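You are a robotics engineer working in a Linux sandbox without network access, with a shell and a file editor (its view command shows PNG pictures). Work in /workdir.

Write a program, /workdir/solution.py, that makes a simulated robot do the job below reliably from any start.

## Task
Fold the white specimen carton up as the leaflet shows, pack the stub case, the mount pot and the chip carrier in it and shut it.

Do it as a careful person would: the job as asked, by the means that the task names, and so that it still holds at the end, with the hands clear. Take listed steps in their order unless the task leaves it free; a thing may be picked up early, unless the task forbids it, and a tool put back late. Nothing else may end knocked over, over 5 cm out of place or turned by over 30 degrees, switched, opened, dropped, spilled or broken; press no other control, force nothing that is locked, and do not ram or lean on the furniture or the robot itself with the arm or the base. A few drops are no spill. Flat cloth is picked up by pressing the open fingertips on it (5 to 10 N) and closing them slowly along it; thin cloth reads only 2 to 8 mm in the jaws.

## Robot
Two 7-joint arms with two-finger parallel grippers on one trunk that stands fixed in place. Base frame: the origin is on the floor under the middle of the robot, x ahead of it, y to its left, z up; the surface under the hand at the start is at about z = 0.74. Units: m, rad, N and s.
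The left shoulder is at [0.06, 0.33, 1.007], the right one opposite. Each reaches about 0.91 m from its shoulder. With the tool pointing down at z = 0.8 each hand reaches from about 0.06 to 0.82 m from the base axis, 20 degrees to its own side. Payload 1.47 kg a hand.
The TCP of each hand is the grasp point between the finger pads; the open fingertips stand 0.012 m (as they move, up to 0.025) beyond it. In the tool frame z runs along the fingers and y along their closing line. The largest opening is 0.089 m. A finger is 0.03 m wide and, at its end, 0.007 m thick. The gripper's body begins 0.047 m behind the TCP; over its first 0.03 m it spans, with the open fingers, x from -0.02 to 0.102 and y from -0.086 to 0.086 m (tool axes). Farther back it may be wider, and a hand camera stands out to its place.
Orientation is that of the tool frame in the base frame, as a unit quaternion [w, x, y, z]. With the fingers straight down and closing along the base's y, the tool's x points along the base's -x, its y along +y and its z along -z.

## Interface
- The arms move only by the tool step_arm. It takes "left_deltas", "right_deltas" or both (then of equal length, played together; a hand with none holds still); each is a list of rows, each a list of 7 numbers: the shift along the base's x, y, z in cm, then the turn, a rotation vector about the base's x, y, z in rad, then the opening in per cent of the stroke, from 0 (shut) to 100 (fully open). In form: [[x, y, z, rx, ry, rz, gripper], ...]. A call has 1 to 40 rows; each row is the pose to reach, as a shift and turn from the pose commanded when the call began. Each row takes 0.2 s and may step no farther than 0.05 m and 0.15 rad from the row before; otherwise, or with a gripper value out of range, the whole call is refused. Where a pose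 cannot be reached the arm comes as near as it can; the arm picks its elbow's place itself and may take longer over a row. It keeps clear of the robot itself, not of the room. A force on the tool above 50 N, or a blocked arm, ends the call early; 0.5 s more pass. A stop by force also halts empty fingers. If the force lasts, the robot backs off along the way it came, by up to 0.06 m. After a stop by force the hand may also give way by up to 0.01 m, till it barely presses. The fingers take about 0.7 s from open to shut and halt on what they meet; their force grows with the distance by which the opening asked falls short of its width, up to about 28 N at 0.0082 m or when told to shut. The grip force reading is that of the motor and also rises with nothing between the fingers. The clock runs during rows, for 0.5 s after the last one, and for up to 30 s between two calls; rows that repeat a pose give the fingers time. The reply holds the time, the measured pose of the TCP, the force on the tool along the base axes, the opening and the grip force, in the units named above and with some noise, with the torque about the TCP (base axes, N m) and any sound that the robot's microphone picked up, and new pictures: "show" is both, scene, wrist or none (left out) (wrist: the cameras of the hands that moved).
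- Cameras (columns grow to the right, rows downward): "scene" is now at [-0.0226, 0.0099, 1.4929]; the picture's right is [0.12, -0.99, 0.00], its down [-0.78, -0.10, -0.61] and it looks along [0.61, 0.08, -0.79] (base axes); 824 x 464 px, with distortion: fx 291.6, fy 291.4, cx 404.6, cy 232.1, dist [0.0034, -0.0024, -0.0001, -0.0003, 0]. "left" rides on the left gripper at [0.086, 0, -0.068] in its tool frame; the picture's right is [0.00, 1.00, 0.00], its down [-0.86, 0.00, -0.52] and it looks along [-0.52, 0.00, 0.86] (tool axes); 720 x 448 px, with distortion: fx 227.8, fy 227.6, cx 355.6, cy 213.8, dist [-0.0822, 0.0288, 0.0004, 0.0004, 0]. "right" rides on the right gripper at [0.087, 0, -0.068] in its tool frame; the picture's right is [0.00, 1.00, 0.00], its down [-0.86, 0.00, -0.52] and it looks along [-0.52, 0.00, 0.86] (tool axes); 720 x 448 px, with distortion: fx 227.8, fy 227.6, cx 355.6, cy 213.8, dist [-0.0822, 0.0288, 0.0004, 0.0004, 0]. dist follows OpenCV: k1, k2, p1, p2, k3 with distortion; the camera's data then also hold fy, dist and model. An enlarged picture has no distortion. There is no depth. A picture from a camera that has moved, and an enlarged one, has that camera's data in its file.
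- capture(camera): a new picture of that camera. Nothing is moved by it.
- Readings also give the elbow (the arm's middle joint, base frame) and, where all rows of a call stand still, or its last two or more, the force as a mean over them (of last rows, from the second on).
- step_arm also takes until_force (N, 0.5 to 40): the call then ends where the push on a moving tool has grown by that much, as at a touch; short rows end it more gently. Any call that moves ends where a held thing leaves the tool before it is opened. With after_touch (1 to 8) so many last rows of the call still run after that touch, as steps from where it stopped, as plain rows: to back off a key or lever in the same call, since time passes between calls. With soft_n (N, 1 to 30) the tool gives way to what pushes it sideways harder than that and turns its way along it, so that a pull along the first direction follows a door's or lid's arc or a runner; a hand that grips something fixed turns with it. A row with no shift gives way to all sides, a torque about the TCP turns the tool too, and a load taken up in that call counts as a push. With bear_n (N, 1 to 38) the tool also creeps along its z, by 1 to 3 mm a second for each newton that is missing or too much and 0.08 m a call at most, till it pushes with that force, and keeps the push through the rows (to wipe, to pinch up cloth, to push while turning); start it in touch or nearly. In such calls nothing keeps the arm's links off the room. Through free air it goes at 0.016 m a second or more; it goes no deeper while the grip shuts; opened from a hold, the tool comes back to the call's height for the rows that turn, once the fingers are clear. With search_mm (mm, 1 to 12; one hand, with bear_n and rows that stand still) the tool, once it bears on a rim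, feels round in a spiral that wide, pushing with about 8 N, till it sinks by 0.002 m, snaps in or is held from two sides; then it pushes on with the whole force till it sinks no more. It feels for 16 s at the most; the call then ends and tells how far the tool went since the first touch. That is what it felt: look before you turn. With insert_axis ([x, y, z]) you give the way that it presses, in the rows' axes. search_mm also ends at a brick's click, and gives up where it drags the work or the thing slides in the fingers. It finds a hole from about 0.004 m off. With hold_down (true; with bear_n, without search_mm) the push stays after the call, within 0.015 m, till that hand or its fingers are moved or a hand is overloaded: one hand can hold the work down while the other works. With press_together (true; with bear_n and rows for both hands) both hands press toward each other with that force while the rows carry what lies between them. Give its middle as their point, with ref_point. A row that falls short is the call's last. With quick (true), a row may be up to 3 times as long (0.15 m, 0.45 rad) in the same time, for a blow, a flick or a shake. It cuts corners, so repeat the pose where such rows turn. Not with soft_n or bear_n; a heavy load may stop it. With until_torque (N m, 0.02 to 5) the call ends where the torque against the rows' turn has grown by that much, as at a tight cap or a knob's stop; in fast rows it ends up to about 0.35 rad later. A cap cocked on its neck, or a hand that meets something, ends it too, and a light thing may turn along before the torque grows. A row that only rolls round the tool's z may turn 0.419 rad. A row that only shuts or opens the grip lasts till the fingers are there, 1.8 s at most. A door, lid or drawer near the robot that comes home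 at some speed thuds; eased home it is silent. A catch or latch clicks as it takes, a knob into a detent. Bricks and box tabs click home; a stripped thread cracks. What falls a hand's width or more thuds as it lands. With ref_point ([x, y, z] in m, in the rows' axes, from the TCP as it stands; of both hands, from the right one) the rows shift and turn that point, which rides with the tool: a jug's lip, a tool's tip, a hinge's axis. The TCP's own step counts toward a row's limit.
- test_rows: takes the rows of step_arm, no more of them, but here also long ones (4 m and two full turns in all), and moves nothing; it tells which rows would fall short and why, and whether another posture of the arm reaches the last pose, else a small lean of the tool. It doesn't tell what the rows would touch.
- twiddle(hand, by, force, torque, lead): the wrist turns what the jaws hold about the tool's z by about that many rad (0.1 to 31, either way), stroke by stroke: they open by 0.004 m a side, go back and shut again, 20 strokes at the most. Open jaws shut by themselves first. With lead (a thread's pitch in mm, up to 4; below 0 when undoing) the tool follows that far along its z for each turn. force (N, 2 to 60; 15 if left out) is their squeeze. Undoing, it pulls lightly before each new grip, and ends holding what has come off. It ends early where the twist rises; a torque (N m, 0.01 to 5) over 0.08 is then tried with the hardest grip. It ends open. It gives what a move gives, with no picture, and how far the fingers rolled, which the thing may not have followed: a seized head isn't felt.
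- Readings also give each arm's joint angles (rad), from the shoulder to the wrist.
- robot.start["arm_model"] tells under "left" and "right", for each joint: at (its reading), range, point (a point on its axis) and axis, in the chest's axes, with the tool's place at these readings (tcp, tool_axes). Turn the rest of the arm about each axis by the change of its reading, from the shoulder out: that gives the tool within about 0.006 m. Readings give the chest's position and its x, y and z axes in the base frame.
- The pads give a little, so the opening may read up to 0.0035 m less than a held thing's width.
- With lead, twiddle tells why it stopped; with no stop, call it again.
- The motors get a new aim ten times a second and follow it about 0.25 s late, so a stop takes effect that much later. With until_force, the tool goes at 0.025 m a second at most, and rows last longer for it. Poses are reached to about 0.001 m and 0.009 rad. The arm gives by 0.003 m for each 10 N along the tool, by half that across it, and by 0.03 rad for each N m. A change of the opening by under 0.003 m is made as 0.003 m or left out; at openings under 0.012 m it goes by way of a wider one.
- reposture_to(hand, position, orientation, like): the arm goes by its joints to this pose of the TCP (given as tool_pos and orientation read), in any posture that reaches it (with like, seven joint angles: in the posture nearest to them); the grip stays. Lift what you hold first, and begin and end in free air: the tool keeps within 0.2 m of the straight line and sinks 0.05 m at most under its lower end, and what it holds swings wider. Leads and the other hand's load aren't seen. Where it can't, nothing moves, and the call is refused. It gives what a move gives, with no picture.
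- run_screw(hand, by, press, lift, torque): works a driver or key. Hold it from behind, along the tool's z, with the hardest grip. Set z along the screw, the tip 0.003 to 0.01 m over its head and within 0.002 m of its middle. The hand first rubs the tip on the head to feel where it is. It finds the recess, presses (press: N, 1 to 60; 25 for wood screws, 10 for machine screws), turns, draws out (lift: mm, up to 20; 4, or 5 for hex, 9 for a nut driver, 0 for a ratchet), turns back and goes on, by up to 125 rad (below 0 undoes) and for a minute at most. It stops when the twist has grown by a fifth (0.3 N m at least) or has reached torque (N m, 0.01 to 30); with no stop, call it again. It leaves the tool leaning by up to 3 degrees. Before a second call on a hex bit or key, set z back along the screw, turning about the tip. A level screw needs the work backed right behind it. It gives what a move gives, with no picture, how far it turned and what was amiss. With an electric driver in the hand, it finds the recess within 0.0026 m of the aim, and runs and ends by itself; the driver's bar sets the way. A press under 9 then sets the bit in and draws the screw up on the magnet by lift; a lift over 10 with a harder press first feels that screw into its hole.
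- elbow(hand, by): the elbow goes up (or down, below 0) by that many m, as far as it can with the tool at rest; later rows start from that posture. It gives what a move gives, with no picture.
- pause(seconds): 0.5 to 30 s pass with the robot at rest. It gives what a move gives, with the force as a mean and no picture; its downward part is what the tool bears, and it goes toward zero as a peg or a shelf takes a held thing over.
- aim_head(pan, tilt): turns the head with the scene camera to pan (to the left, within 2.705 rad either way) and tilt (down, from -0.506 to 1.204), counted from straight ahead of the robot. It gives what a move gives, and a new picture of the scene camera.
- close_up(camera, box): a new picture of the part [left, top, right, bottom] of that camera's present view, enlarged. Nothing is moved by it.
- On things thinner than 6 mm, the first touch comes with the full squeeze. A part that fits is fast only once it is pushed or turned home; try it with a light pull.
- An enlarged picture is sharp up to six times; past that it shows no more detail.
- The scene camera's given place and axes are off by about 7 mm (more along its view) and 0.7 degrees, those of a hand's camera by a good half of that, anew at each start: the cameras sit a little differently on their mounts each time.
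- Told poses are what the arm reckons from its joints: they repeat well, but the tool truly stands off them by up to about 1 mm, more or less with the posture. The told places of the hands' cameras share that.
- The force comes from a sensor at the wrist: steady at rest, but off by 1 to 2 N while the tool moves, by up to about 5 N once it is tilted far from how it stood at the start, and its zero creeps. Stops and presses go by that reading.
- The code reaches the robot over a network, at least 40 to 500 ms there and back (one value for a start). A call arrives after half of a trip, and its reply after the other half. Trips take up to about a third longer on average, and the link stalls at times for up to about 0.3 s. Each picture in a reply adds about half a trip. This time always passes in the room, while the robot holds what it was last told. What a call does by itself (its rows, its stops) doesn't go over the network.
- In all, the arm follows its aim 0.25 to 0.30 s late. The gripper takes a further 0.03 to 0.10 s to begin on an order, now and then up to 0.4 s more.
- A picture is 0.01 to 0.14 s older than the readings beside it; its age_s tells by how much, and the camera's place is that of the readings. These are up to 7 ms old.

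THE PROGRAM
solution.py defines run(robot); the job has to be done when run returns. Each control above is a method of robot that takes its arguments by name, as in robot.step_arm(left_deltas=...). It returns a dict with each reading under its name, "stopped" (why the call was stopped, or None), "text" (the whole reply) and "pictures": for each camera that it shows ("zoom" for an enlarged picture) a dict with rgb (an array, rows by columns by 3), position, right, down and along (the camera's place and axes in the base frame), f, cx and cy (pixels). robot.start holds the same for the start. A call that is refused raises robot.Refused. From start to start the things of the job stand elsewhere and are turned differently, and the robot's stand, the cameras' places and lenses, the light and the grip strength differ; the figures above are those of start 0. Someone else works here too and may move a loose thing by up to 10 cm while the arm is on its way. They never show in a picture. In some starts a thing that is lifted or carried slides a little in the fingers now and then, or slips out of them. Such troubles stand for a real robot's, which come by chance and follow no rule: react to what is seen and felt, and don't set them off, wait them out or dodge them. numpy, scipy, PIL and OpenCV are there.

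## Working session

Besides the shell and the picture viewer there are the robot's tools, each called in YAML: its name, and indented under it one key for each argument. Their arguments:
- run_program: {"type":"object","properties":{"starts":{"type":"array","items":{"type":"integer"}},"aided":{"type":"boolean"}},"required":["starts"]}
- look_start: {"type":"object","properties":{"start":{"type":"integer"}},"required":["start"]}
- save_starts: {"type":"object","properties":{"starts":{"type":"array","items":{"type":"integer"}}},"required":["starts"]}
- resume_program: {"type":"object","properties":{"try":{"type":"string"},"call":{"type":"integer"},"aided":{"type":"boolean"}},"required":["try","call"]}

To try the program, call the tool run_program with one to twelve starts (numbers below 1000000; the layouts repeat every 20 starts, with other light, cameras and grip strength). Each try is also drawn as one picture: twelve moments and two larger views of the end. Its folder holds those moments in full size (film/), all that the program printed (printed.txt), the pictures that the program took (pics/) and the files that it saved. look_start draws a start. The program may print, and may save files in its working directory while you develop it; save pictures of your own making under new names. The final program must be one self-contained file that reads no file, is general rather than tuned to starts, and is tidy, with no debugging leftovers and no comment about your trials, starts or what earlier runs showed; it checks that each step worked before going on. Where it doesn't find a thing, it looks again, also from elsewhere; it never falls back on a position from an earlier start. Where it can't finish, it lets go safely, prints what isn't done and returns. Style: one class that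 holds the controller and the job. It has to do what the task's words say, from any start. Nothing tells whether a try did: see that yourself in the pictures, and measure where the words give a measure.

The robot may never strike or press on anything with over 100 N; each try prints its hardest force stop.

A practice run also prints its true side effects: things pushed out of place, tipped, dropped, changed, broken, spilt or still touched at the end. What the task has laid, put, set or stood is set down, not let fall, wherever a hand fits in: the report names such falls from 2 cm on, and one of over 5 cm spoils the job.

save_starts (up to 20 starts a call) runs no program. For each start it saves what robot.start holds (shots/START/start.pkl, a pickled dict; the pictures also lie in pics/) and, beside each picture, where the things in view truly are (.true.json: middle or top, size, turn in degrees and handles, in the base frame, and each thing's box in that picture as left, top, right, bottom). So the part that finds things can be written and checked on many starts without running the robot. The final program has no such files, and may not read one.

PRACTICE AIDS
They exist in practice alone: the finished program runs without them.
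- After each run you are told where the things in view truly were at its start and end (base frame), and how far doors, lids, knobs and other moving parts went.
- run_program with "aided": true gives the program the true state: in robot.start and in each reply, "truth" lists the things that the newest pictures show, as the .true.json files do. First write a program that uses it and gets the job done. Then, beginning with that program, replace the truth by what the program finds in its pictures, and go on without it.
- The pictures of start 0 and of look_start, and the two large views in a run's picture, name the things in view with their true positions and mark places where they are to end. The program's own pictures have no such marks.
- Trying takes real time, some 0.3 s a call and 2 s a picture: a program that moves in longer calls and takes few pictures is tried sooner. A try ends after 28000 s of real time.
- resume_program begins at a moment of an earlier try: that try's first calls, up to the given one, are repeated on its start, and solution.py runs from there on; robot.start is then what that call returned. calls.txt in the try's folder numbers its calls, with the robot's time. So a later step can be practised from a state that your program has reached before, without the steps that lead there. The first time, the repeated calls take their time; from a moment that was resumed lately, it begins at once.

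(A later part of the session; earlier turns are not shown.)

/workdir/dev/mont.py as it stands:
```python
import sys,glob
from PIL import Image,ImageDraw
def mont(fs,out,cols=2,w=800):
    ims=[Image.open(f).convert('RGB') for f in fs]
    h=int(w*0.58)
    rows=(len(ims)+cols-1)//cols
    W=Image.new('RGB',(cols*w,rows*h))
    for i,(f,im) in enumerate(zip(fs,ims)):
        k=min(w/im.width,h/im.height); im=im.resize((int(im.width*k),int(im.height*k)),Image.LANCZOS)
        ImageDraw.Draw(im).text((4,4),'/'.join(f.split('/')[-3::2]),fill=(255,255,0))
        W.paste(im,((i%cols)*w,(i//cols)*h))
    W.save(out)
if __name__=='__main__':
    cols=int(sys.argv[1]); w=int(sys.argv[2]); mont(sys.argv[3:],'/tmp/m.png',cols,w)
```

resume_program:
  try: "039_start0"
  call: 211
  aided: true

```text
start 0: the program ran to its end; ended at 617 s after 37 calls; force stops 0; side effects: none; picture: runs/042_start0/film.png
truly, at the start (base frame, m): white specimen carton middle [0.503, -0.01, 0.741], turned 0.0 degrees; stub case middle [0.767, 0.145, 0.75], turned -102.0 degrees; white specimen carton inside top [0.503, -0.008, 0.743], turned 0.0 degrees; mount pot middle [0.737, -0.027, 0.75], turned -111.0 degrees; chip carrier middle [0.727, -0.148, 0.749], turned 54.0 degrees; white specimen carton inner wall middle [0.503, -0.17, 0.741], turned to 0.0 degrees (shut 90.0, open 0.0); white specimen carton wall top middle [0.503, -0.143, 0.741], turned to 0.0 degrees (shut 90.0, open 0.0); white specimen carton front wall middle [0.503, -0.116, 0.741], turned to -0.0 degrees (shut 90.0, open 0.0); white specimen carton left front ear middle [0.398, -0.117, 0.741], turned to -0.0 degrees (shut 90.0, open 0.0); white specimen carton right front ear middle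 [0.609, -0.117, 0.741], turned to -0.0 degrees (shut 90.0, open 0.0); white specimen carton left side middle [0.397, -0.01, 0.741], turned to -0.0 degrees (shut 90.0, open 0.0); white specimen carton right side middle [0.609, -0.01, 0.741], turned to -0.0 degrees (shut 90.0, open 0.0); white specimen carton left lid wing middle [0.407, 0.199, 0.741], turned to 0.0 degrees (shut 90.0, open 0.0); white specimen carton lid middle [0.503, 0.196, 0.741], turned to 0.0 degrees (shut 90.0, open 0.0); white specimen carton left back ear middle [0.398, 0.095, 0.741], turned to 0.0 degrees (shut 90.0, open 0.0); white specimen carton lid flap middle [0.503, 0.292, 0.741], turned to -0.0 degrees (shut 90.0, open 0.0)
truly, at the end (base frame, m): white specimen carton middle [0.513, -0.009, 0.742], turned -1.0 degrees; stub case middle [0.767, 0.145, 0.75], turned -102.0 degrees; white specimen carton inside top [0.513, -0.007, 0.743], turned -1.0 degrees; mount pot middle [0.737, -0.027, 0.75], turned -111.0 degrees; chip carrier middle [0.727, -0.148, 0.749], turned 54.0 degrees; white specimen carton left front ear middle [0.459, -0.086, 0.766], turned to 89.6 degrees (shut 90.0, open 0.0); white specimen carton wall top middle [0.511, -0.087, 0.79], turned to 89.8 degrees (shut 90.0, open 0.0); white specimen carton left back ear middle [0.459, 0.07, 0.766], turned to 91.1 degrees (shut 90.0, open 0.0); white specimen carton front wall middle [0.511, -0.09, 0.766], turned to 89.4 degrees (shut 90.0, open 0.0); white specimen carton inner wall middle [0.511, -0.083, 0.766], turned to 89.3 degrees (shut 90.0, open 0.0); white specimen carton lid flap middle [0.511, -0.079, 0.763], turned to 85.0 degrees (shut 90.0, open 0.0); white specimen carton back wall middle [0.514, 0.074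, 0.766], turned to 87.7 degrees (shut 90.0, open 0.0); new target middle [0.69, -0.42, 0.759], turned -90.0 degrees; white specimen carton right front ear middle [0.564, -0.088, 0.766], turned to 89.6 degrees (shut 90.0, open 0.0); white specimen carton left side middle [0.431, -0.007, 0.766], turned to 89.7 degrees (shut 90.0, open 0.0); white specimen carton left lid wing middle [0.435, -0.003, 0.768], turned to 88.8 degrees (shut 90.0, open 0.0)
truly, parts that move: white specimen carton inner wall turns from 90 (shut) to 0 (open) degrees: 0 at the start, 0 to 89.3 on the way, 89.3 at the end; white specimen carton wall top turns from 90 (shut) to 0 (open) degrees: 0 at the start, 0 to 89.8 on the way, 89.8 at the end; white specimen carton front wall turns from 90 (shut) to 0 (open) degrees: -0 at the start, -0 to 89.4 on the way, 89.4 at the end; white specimen carton left front ear turns from 90 (shut) to 0 (open) degrees: -0 at the start, -0 to 89.6 on the way, 89.6 at the end; white specimen carton right front ear turns from 90 (shut) to 0 (open) degrees: -0 at the start, -0 to 89.6 on the way, 89.6 at the end; white specimen carton left side turns from 90 (shut) to 0 (open) degrees: -0 at the start, -0 to 89.7 on the way, 89.7 at the end; white specimen carton right side turns from 90 (shut) to 0 (open) degrees: -0 at the start, -0 to 89.7 on the way, 89.7 at the end; white specimen carton left lid wing turns from 90 (shut) to 0 (open) degrees: 0 at the start, 0 to 88.8 on the way, 88.8 at the end
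.8 19.1] w 0.0 
pinch l t532.7 tip [ -0.3 287.4  13.2] F [ 0.7 -1.9  0.5] w 0.0027 BW=1| [-0. -0.  2.] 0.0 0 lid=0 lf=65.6 llw=88.8 rlw=91.9
[ 0.4 -2.7  0.6]
60 l t537.8 tip [ -0.5 177.1 189.6] F [-0.8  1.4  1.8] w 0.0031 BW=49| [-0.  2.  5.] 0.0 2 lid=18 lf=62.7 llw=88.8 rlw=91.9
rest l t545.4 tip [ -1.4 280.5 125.7] F [0.1 0.3 0. ] w 0.0359 BW=14| [-0.  1.  2.] 0.0 0 lid=4.1 lf=65.1 llw=88.8 rlw=91.9
74 l t555.0 tip [ -1.2 152.6 151.9] F [1.5 1.4 0. ] w 0.0 BW=61| [-0.  1.  6.] 0.0 3 lid=15.4 lf=69.4 llw=88.8 rlw=91.9
110 l t558.7 tip [-0.3 84.  66.5] F [0.6 2.8 1.7] w 0.0 BW=90| [-0.  1.  2.] 0.0 0 lid=12.5 llw=88.8 rlw=91.9 lbe=94.2 rbe=94.9 bw=90.7
70 l t563.6 tip [-0.7 18.4 76.5] F [-0.7  3.7  4.2] w 0.0 BW=90| [-0.  1.  1.] 0.0 0 lid=66 lf=69 llw=88.8 rlw=91.9 lbe=104.5 bw=91.1
  roll r t566.4 tip [  0.5 -74.8  51.3] F [ 2.5  2.3 14.9] w 0.0 
30 l t566.4 tip [ 0.3 19.4 79.3] F [-4.4  7.9 10.6] w 0.0 BW=91| [ 1. -0.  1.] -1.0 0 lid=63.2 lf=84.3 llw=88.8 rlw=91.9 lbe=103.5 bw=91
  roll r t569.0 tip [  0.4 -75.4  51. ] F [ 1.8  0.9 14.3] w 0.0 
17 l t569.0 tip [ 0.4 18.2 77.2] F [-0.1  3.7  5.4] w 0.0 BW=91| [ 1. -0.  1.] -1.0 0 lid=65.3 lf=102.1 llw=88.8 rlw=91.9 lbe=103.4 bw=91
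75 l t571.6 tip [ 0.3 15.6 70.1] F [1.1 1.4 4. ] w 0.0 BW=91| [ 1. -0.  1.] -1.0 0 lid=72.1 lf=108.4 llw=88.8 rlw=91.9 lbe=96.6 rbe=96.7 bw=90.7
80 l t573.1 tip [ 0.1 14.6 65.6] F [0.1 2.3 6.2] w 0.0 BW=91| [ 1. -0.  1.] -1.0 0 lid=76.1 lf=111.9 llw=88.8 rlw=91.9 lbe=95 rbe=95.9 bw=90.6
84 l t574.4 tip [ 0.2 14.1 63.1] F [-2.3  3.9 11.1] w 0.0 BW=91| [ 1. -0.  1.] -1.0 0 lid=78.3 lf=117.3 llw=88.8 rlw=91.9 lbe=94.9 rbe=95.9 bw=90.7
free l t578.8 tip [-0.7 14.2 56.5] F [0.1 1.1 1.1] w 0.0 BW=90| [-0. -0.  1.] -1.0 0 lid=86.1 lf=92.7 llw=88.8 rlw=91.9 lbe=94.9 rbe=95.8 bw=89.2
92 l t580.6 tip [-0.7 15.  48.7] F [-0.1 -0.9  4. ] w 0.0 BW=89| [-0. -0.  1.] -1.0 0 lid=93.8 lf=86.1 llw=88.8 rlw=91.9 lbe=92 rbe=92.2 bw=88.4
12N l t582.7 tip [-0.5 15.  47.7] F [-4.1  1.8 12. ] w 0.0 BW=89| [ 1. -0.  1.] -1.0 0 lid=94.2 lf=85.6 llw=88.8 rlw=91.9 lbe=91.8 rbe=91.9 bw=88.3
up l t586.6 tip [-0.3 15.7 71. ] F [0.4 0.5 0. ] w 0.0 BW=88| [ 1. -0.  2.] -1.0 0 lid=94.7 lf=85 llw=88.8 rlw=91.9 lbe=91.1 rbe=91.2 bw=87.7
| [ 1. -0.  2.] -1.0 0 lf=85 lid=94.7 rlw=91.9 llw=88.8 bw=87.7 lbe=91.1 rbe=91.2 rs=89.7 ls=89.7 lfe=89.6 wt=89.8 fw=89.4 iw=89.3 rfe=89.6
| [ 1. -0.  2.] -1.0 0 lf=85 lid=94.7 rlw=91.9 llw=88.8 bw=87.7 lbe=91.1 rbe=91.2 rs=89.7 ls=89.7 lfe=89.6 wt=89.8 fw=89.4 iw=89.3 rfe=89.6
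```

```bash
cd /workdir
cat > dev/top.py <<'E'
import numpy as np,cv2,pickle,sys,json
def top(pic,x0=0.2,x1=1.05,y0=-0.6,y1=0.65,res=0.0036):
    X,Y=np.meshgrid(np.arange(x1,x0,-res),np.arange(y1,y0,-res),indexing='ij')
    d=np.stack([X,Y,X*0+0.74],-1)-np.array(pic['position']); z=d@np.array(pic['along'])
    u=d@np.array(pic['right'])/z*pic['f']+pic['cx']; v=d@np.array(pic['down'])/z*pic['f']+pic['cy']
    im=cv2.remap(np.ascontiguousarray(pic['rgb']),u.astype('f4'),v.astype('f4'),cv2.INTER_LINEAR)
    for x in np.arange(0.3,1.01,0.1):
        for y in np.arange(-0.5,0.61,0.1): cv2.circle(im,(int((y1-y)/res),int((x1-x)/res)),1,(255,0,0) if abs(y)>1e-6 and abs(x-.5)>1e-6 else (0,0,255),-1)
    return im
if __name__=='__main__':
    ims=[]
    for n in range(20):
        s=pickle.load(open('shots/%d/start.pkl'%n,'rb')); im=top(s['pictures']['scene']); cv2.putText(im,str(n),(3,15),0,0.55,(255,255,0),2); ims.append(im)
    cv2.imwrite('/tmp/m.png',np.vstack([np.hstack(ims[i:i+4]) for i in range(0,20,4)])[...,::-1])
E
python3 dev/top.py; python3 dev/mont.py 1 700 runs/042_start0/pics/*zoom.png >/dev/null; cp /tmp/m.png /tmp/m2.png; python3 dev/top.py; ls runs/042_start0/pics
```

```text
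264_scene.json
264_scene.png
286_scene.json
286_scene.png
287_zoom.json
287_zoom.png
291_zoom.json
291_zoom.png
302_zoom.json
302_zoom.png
```

View /tmp/m.png

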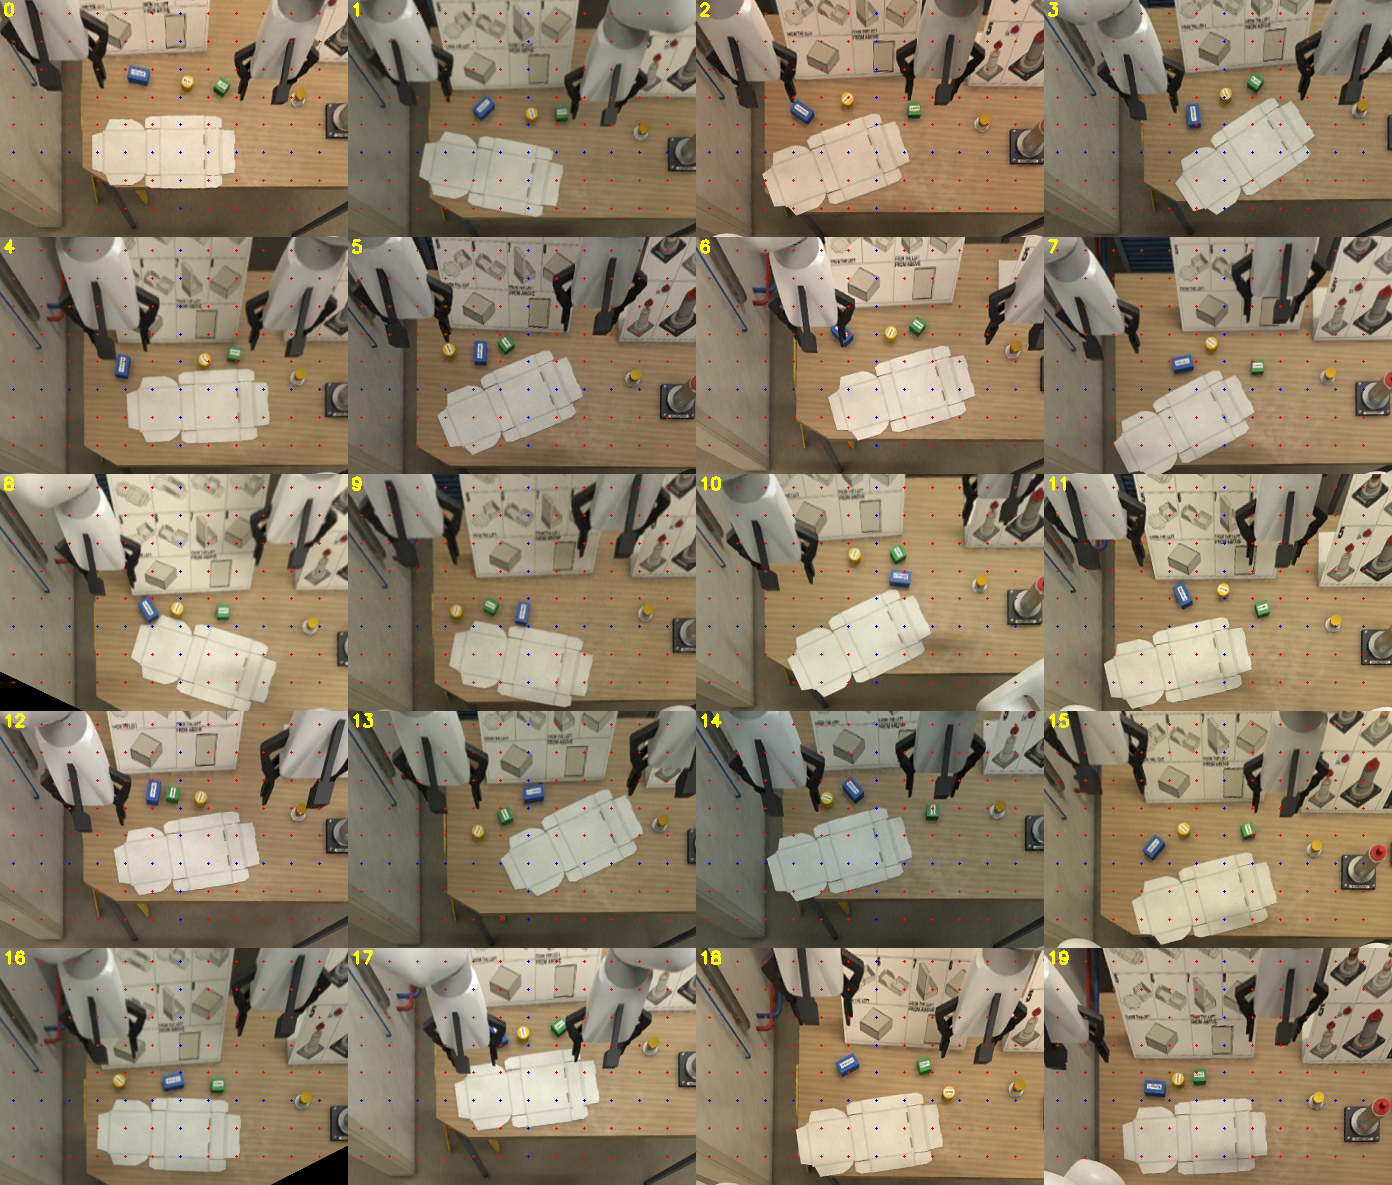

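View /tmp/m2.png

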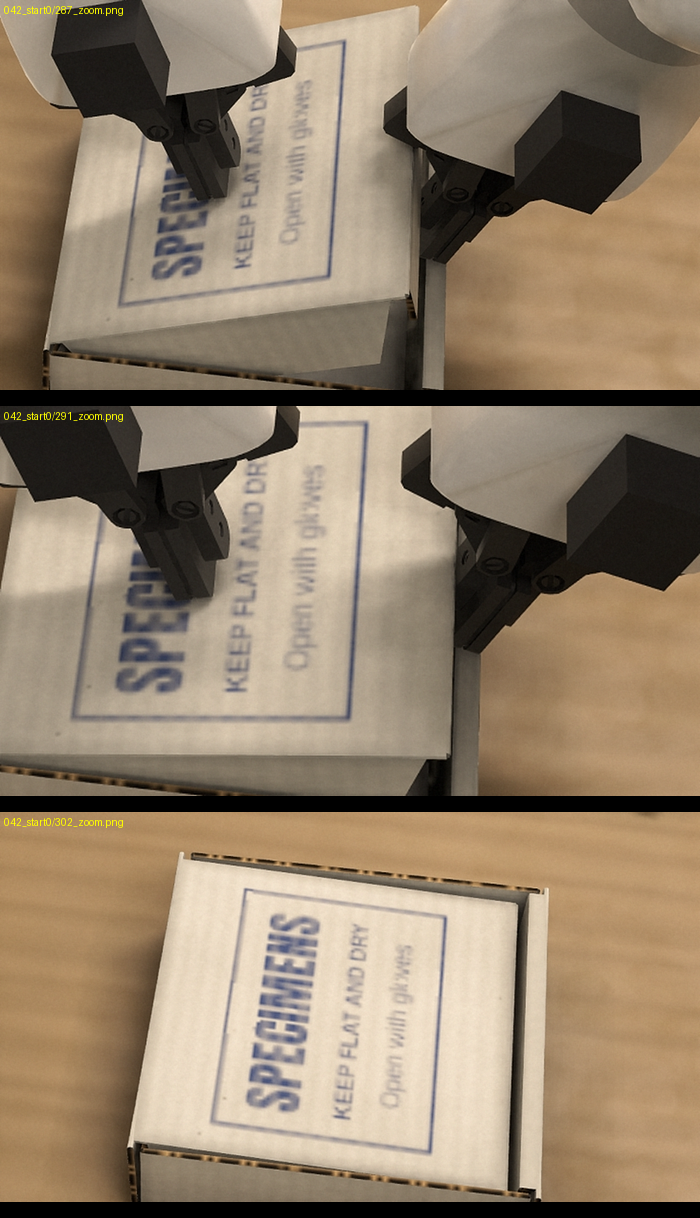

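```bash
cd /workdir; python3 - <<'E'
import json,numpy as np,pickle
for n in range(20):
    T={}
    for c in('scene','left','right'):
        d=json.load(open('shots/%d/pics/000_%s.true.json'%(n,c)))
        for t in (d if isinstance(d,list) else d['things']): T[t['name']]=t
    s=pickle.load(open('shots/%d/start.pkl'%n,'rb'))
    o='%2d %s '%(n,T['white specimen carton']['size'][:2])
    for k in('stub case','mount pot','chip carrier','new target'):
        if k in T:
            t=T[k];c=np.array(t['centre'][:2]); dl=np.linalg.norm(c-[.06,.33]);dr=np.linalg.norm(c-[.06,-.33])
            o+='| %s %.2f,%5.2f '%(k[:4],*c)+('d%.2f y%4d '%(min(dl,dr),t['yaw']) if k!='new target' else '')
            if n==0: print(t)
    print(o,s['head pan, tilt'],np.round(s['chest position'],3), np.round(s['pictures']['scene']['position'],2))
print([k for k in T if 'carton' not in k]); print(s['pictures']['left'].keys())
E
```

```text
{'name': 'stub case', 'centre': [0.767, 0.145, 0.75], 'size': [0.072, 0.044, 0.02], 'yaw': -102.0, 'tilt': 0, 'foot_top_z': [0.74, 0.76], 'box': [491, 280, 536, 305]}
{'name': 'mount pot', 'centre': [0.737, -0.027, 0.75], 'size': [0.042, 0.042, 0.021], 'yaw': -111.0, 'tilt': 0, 'foot_top_z': [0.74, 0.761], 'box': [425, 273, 437, 294]}
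{'name': 'chip carrier', 'centre': [0.727, -0.148, 0.749], 'size': [0.044, 0.044, 0.018], 'yaw': 54.0, 'tilt': 0, 'foot_top_z': [0.74, 0.758], 'box': [361, 267, 392, 293]}
 0 [0.163, 0.163] | stub 0.77, 0.14 d0.73 y-102 | moun 0.74,-0.03 d0.74 y-111 | chip 0.73,-0.15 d0.69 y  54  [0.124, 0.909] [-0.    -0.     1.007] [-0.02  0.01  1.49]
 1 [0.163, 0.163] | stub 0.67, 0.15 d0.64 y 135 | moun 0.64,-0.02 d0.66 y  17 | chip 0.65,-0.13 d0.62 y  96  [0.171, 0.976] [-0.    -0.     1.007] [-0.03  0.01  1.49]
 2 [0.163, 0.163] | stub 0.62, 0.26 d0.57 y-125 | moun 0.66, 0.10 d0.64 y -49 | chip 0.63,-0.13 d0.61 y  92  [0.089, 0.937] [-0.     0.     1.007] [-0.02  0.01  1.49]
 3 [0.163, 0.163] | stub 0.63, 0.12 d0.61 y   6 | moun 0.69, 0.00 d0.71 y-157 | chip 0.74,-0.10 d0.72 y  53  [-0.059, 0.888] [-0.     0.     1.007] [-0.02 -0.    1.49]
 4 [0.163, 0.163] | stub 0.58, 0.20 d0.53 y  -9 | moun 0.59,-0.09 d0.59 y-149 | chip 0.62,-0.19 d0.58 y -99  [-0.152, 0.953] [0.    0.    1.007] [-0.03 -0.01  1.49]
 5 [0.163, 0.163] | stub 0.62, 0.17 d0.58 y  -2 | moun 0.63, 0.28 d0.57 y-160 | chip 0.65, 0.08 d0.64 y-142  [0.157, 0.949] [-0.    -0.     1.007] [-0.03  0.01  1.49]
 6 [0.163, 0.163] | stub 0.69, 0.13 d0.66 y-135 | moun 0.69,-0.04 d0.70 y -23 | chip 0.72,-0.13 d0.69 y-128  [0.056, 0.944] [-0.     0.     1.007] [-0.02  0.    1.49]
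 7 [0.163, 0.163] | stub 0.59, 0.15 d0.56 y 101 | moun 0.66, 0.05 d0.66 y-128 | chip 0.57,-0.12 d0.56 y  92  [0.019, 0.981] [-0.    -0.     1.007] [-0.03  0.    1.49]
 8 [0.163, 0.163] | stub 0.55, 0.11 d0.54 y-149 | moun 0.55, 0.00 d0.59 y 154 | chip 0.54,-0.16 d0.51 y  90  [-0.445, 0.869] [-0.     0.     1.007] [-0.03 -0.04  1.5 ]
 9 [0.163, 0.163] | stub 0.54, 0.02 d0.57 y -11 | moun 0.55, 0.26 d0.49 y -21 | chip 0.57, 0.14 d0.54 y  62  [0.176, 1.04] [ 0.    -0.     1.007] [-0.03  0.01  1.48]
10 [0.163, 0.163] | stub 0.66,-0.09 d0.65 y -97 | moun 0.74, 0.07 d0.73 y 153 | chip 0.74,-0.08 d0.73 y-150 | new  0.64,-0.37  [-0.08, 0.923] [0.    0.    1.007] [-0.02 -0.01  1.49]
11 [0.163, 0.163] | stub 0.59, 0.15 d0.56 y  26 | moun 0.60, 0.01 d0.63 y  68 | chip 0.54,-0.12 d0.52 y -73  [0.15, 1.0] [-0.     0.     1.007] [-0.03  0.01  1.49]
12 [0.163, 0.163] | stub 0.76, 0.10 d0.74 y  -9 | moun 0.73,-0.07 d0.72 y -20 | chip 0.75, 0.03 d0.76 y 171  [0.087, 0.916] [-0.    -0.     1.007] [-0.02  0.01  1.49]
13 [0.163, 0.163] | stub 0.75,-0.02 d0.76 y -81 | moun 0.61, 0.18 d0.57 y 155 | chip 0.67, 0.08 d0.66 y  23  [0.026, 0.878] [ 0.    -0.     1.007] [-0.02  0.    1.5 ]
14 [0.163, 0.163] | stub 0.76, 0.10 d0.74 y  41 | moun 0.72, 0.19 d0.68 y  68 | chip 0.68,-0.19 d0.64 y 178  [-0.124, 0.937] [-0.    -0.     1.007] [-0.02 -0.01  1.49]
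15 [0.163, 0.163] | stub 0.54, 0.25 d0.48 y 140 | moun 0.60, 0.15 d0.57 y  46 | chip 0.60,-0.08 d0.59 y-163 | new  0.54,-0.32  [0.246, 1.038] [0.    0.    1.007] [-0.03  0.02  1.48]
16 [0.163, 0.163] | stub 0.56, 0.03 d0.58 y 101 | moun 0.56, 0.22 d0.52 y  45 | chip 0.55,-0.12 d0.53 y -89  [0.471, 0.881] [-0.     0.     1.007] [-0.03  0.04  1.5 ]
17 [0.163, 0.163] | stub 0.74, 0.12 d0.71 y-154 | moun 0.73, 0.03 d0.74 y-167 | chip 0.76,-0.10 d0.74 y 130  [0.134, 0.902] [-0.     0.     1.007] [-0.02  0.01  1.49]
18 [0.163, 0.163] | stub 0.61, 0.12 d0.59 y 120 | moun 0.52,-0.23 d0.47 y  88 | chip 0.61,-0.15 d0.58 y -75  [-0.101, 0.997] [-0.    -0.     1.007] [-0.03 -0.01  1.49]
19 [0.163, 0.163] | stub 0.53, 0.25 d0.48 y -94 | moun 0.56, 0.16 d0.53 y 173 | chip 0.57, 0.09 d0.57 y -87  [0.117, 1.004] [0.    0.    1.007] [-0.03  0.01  1.49]
['stub case', 'mount pot', 'chip carrier']
dict_keys(['position', 'right', 'down', 'along', 'f', 'cx', 'cy', 'fy', 'dist', 'model', 'age_s', 'rgb'])
```

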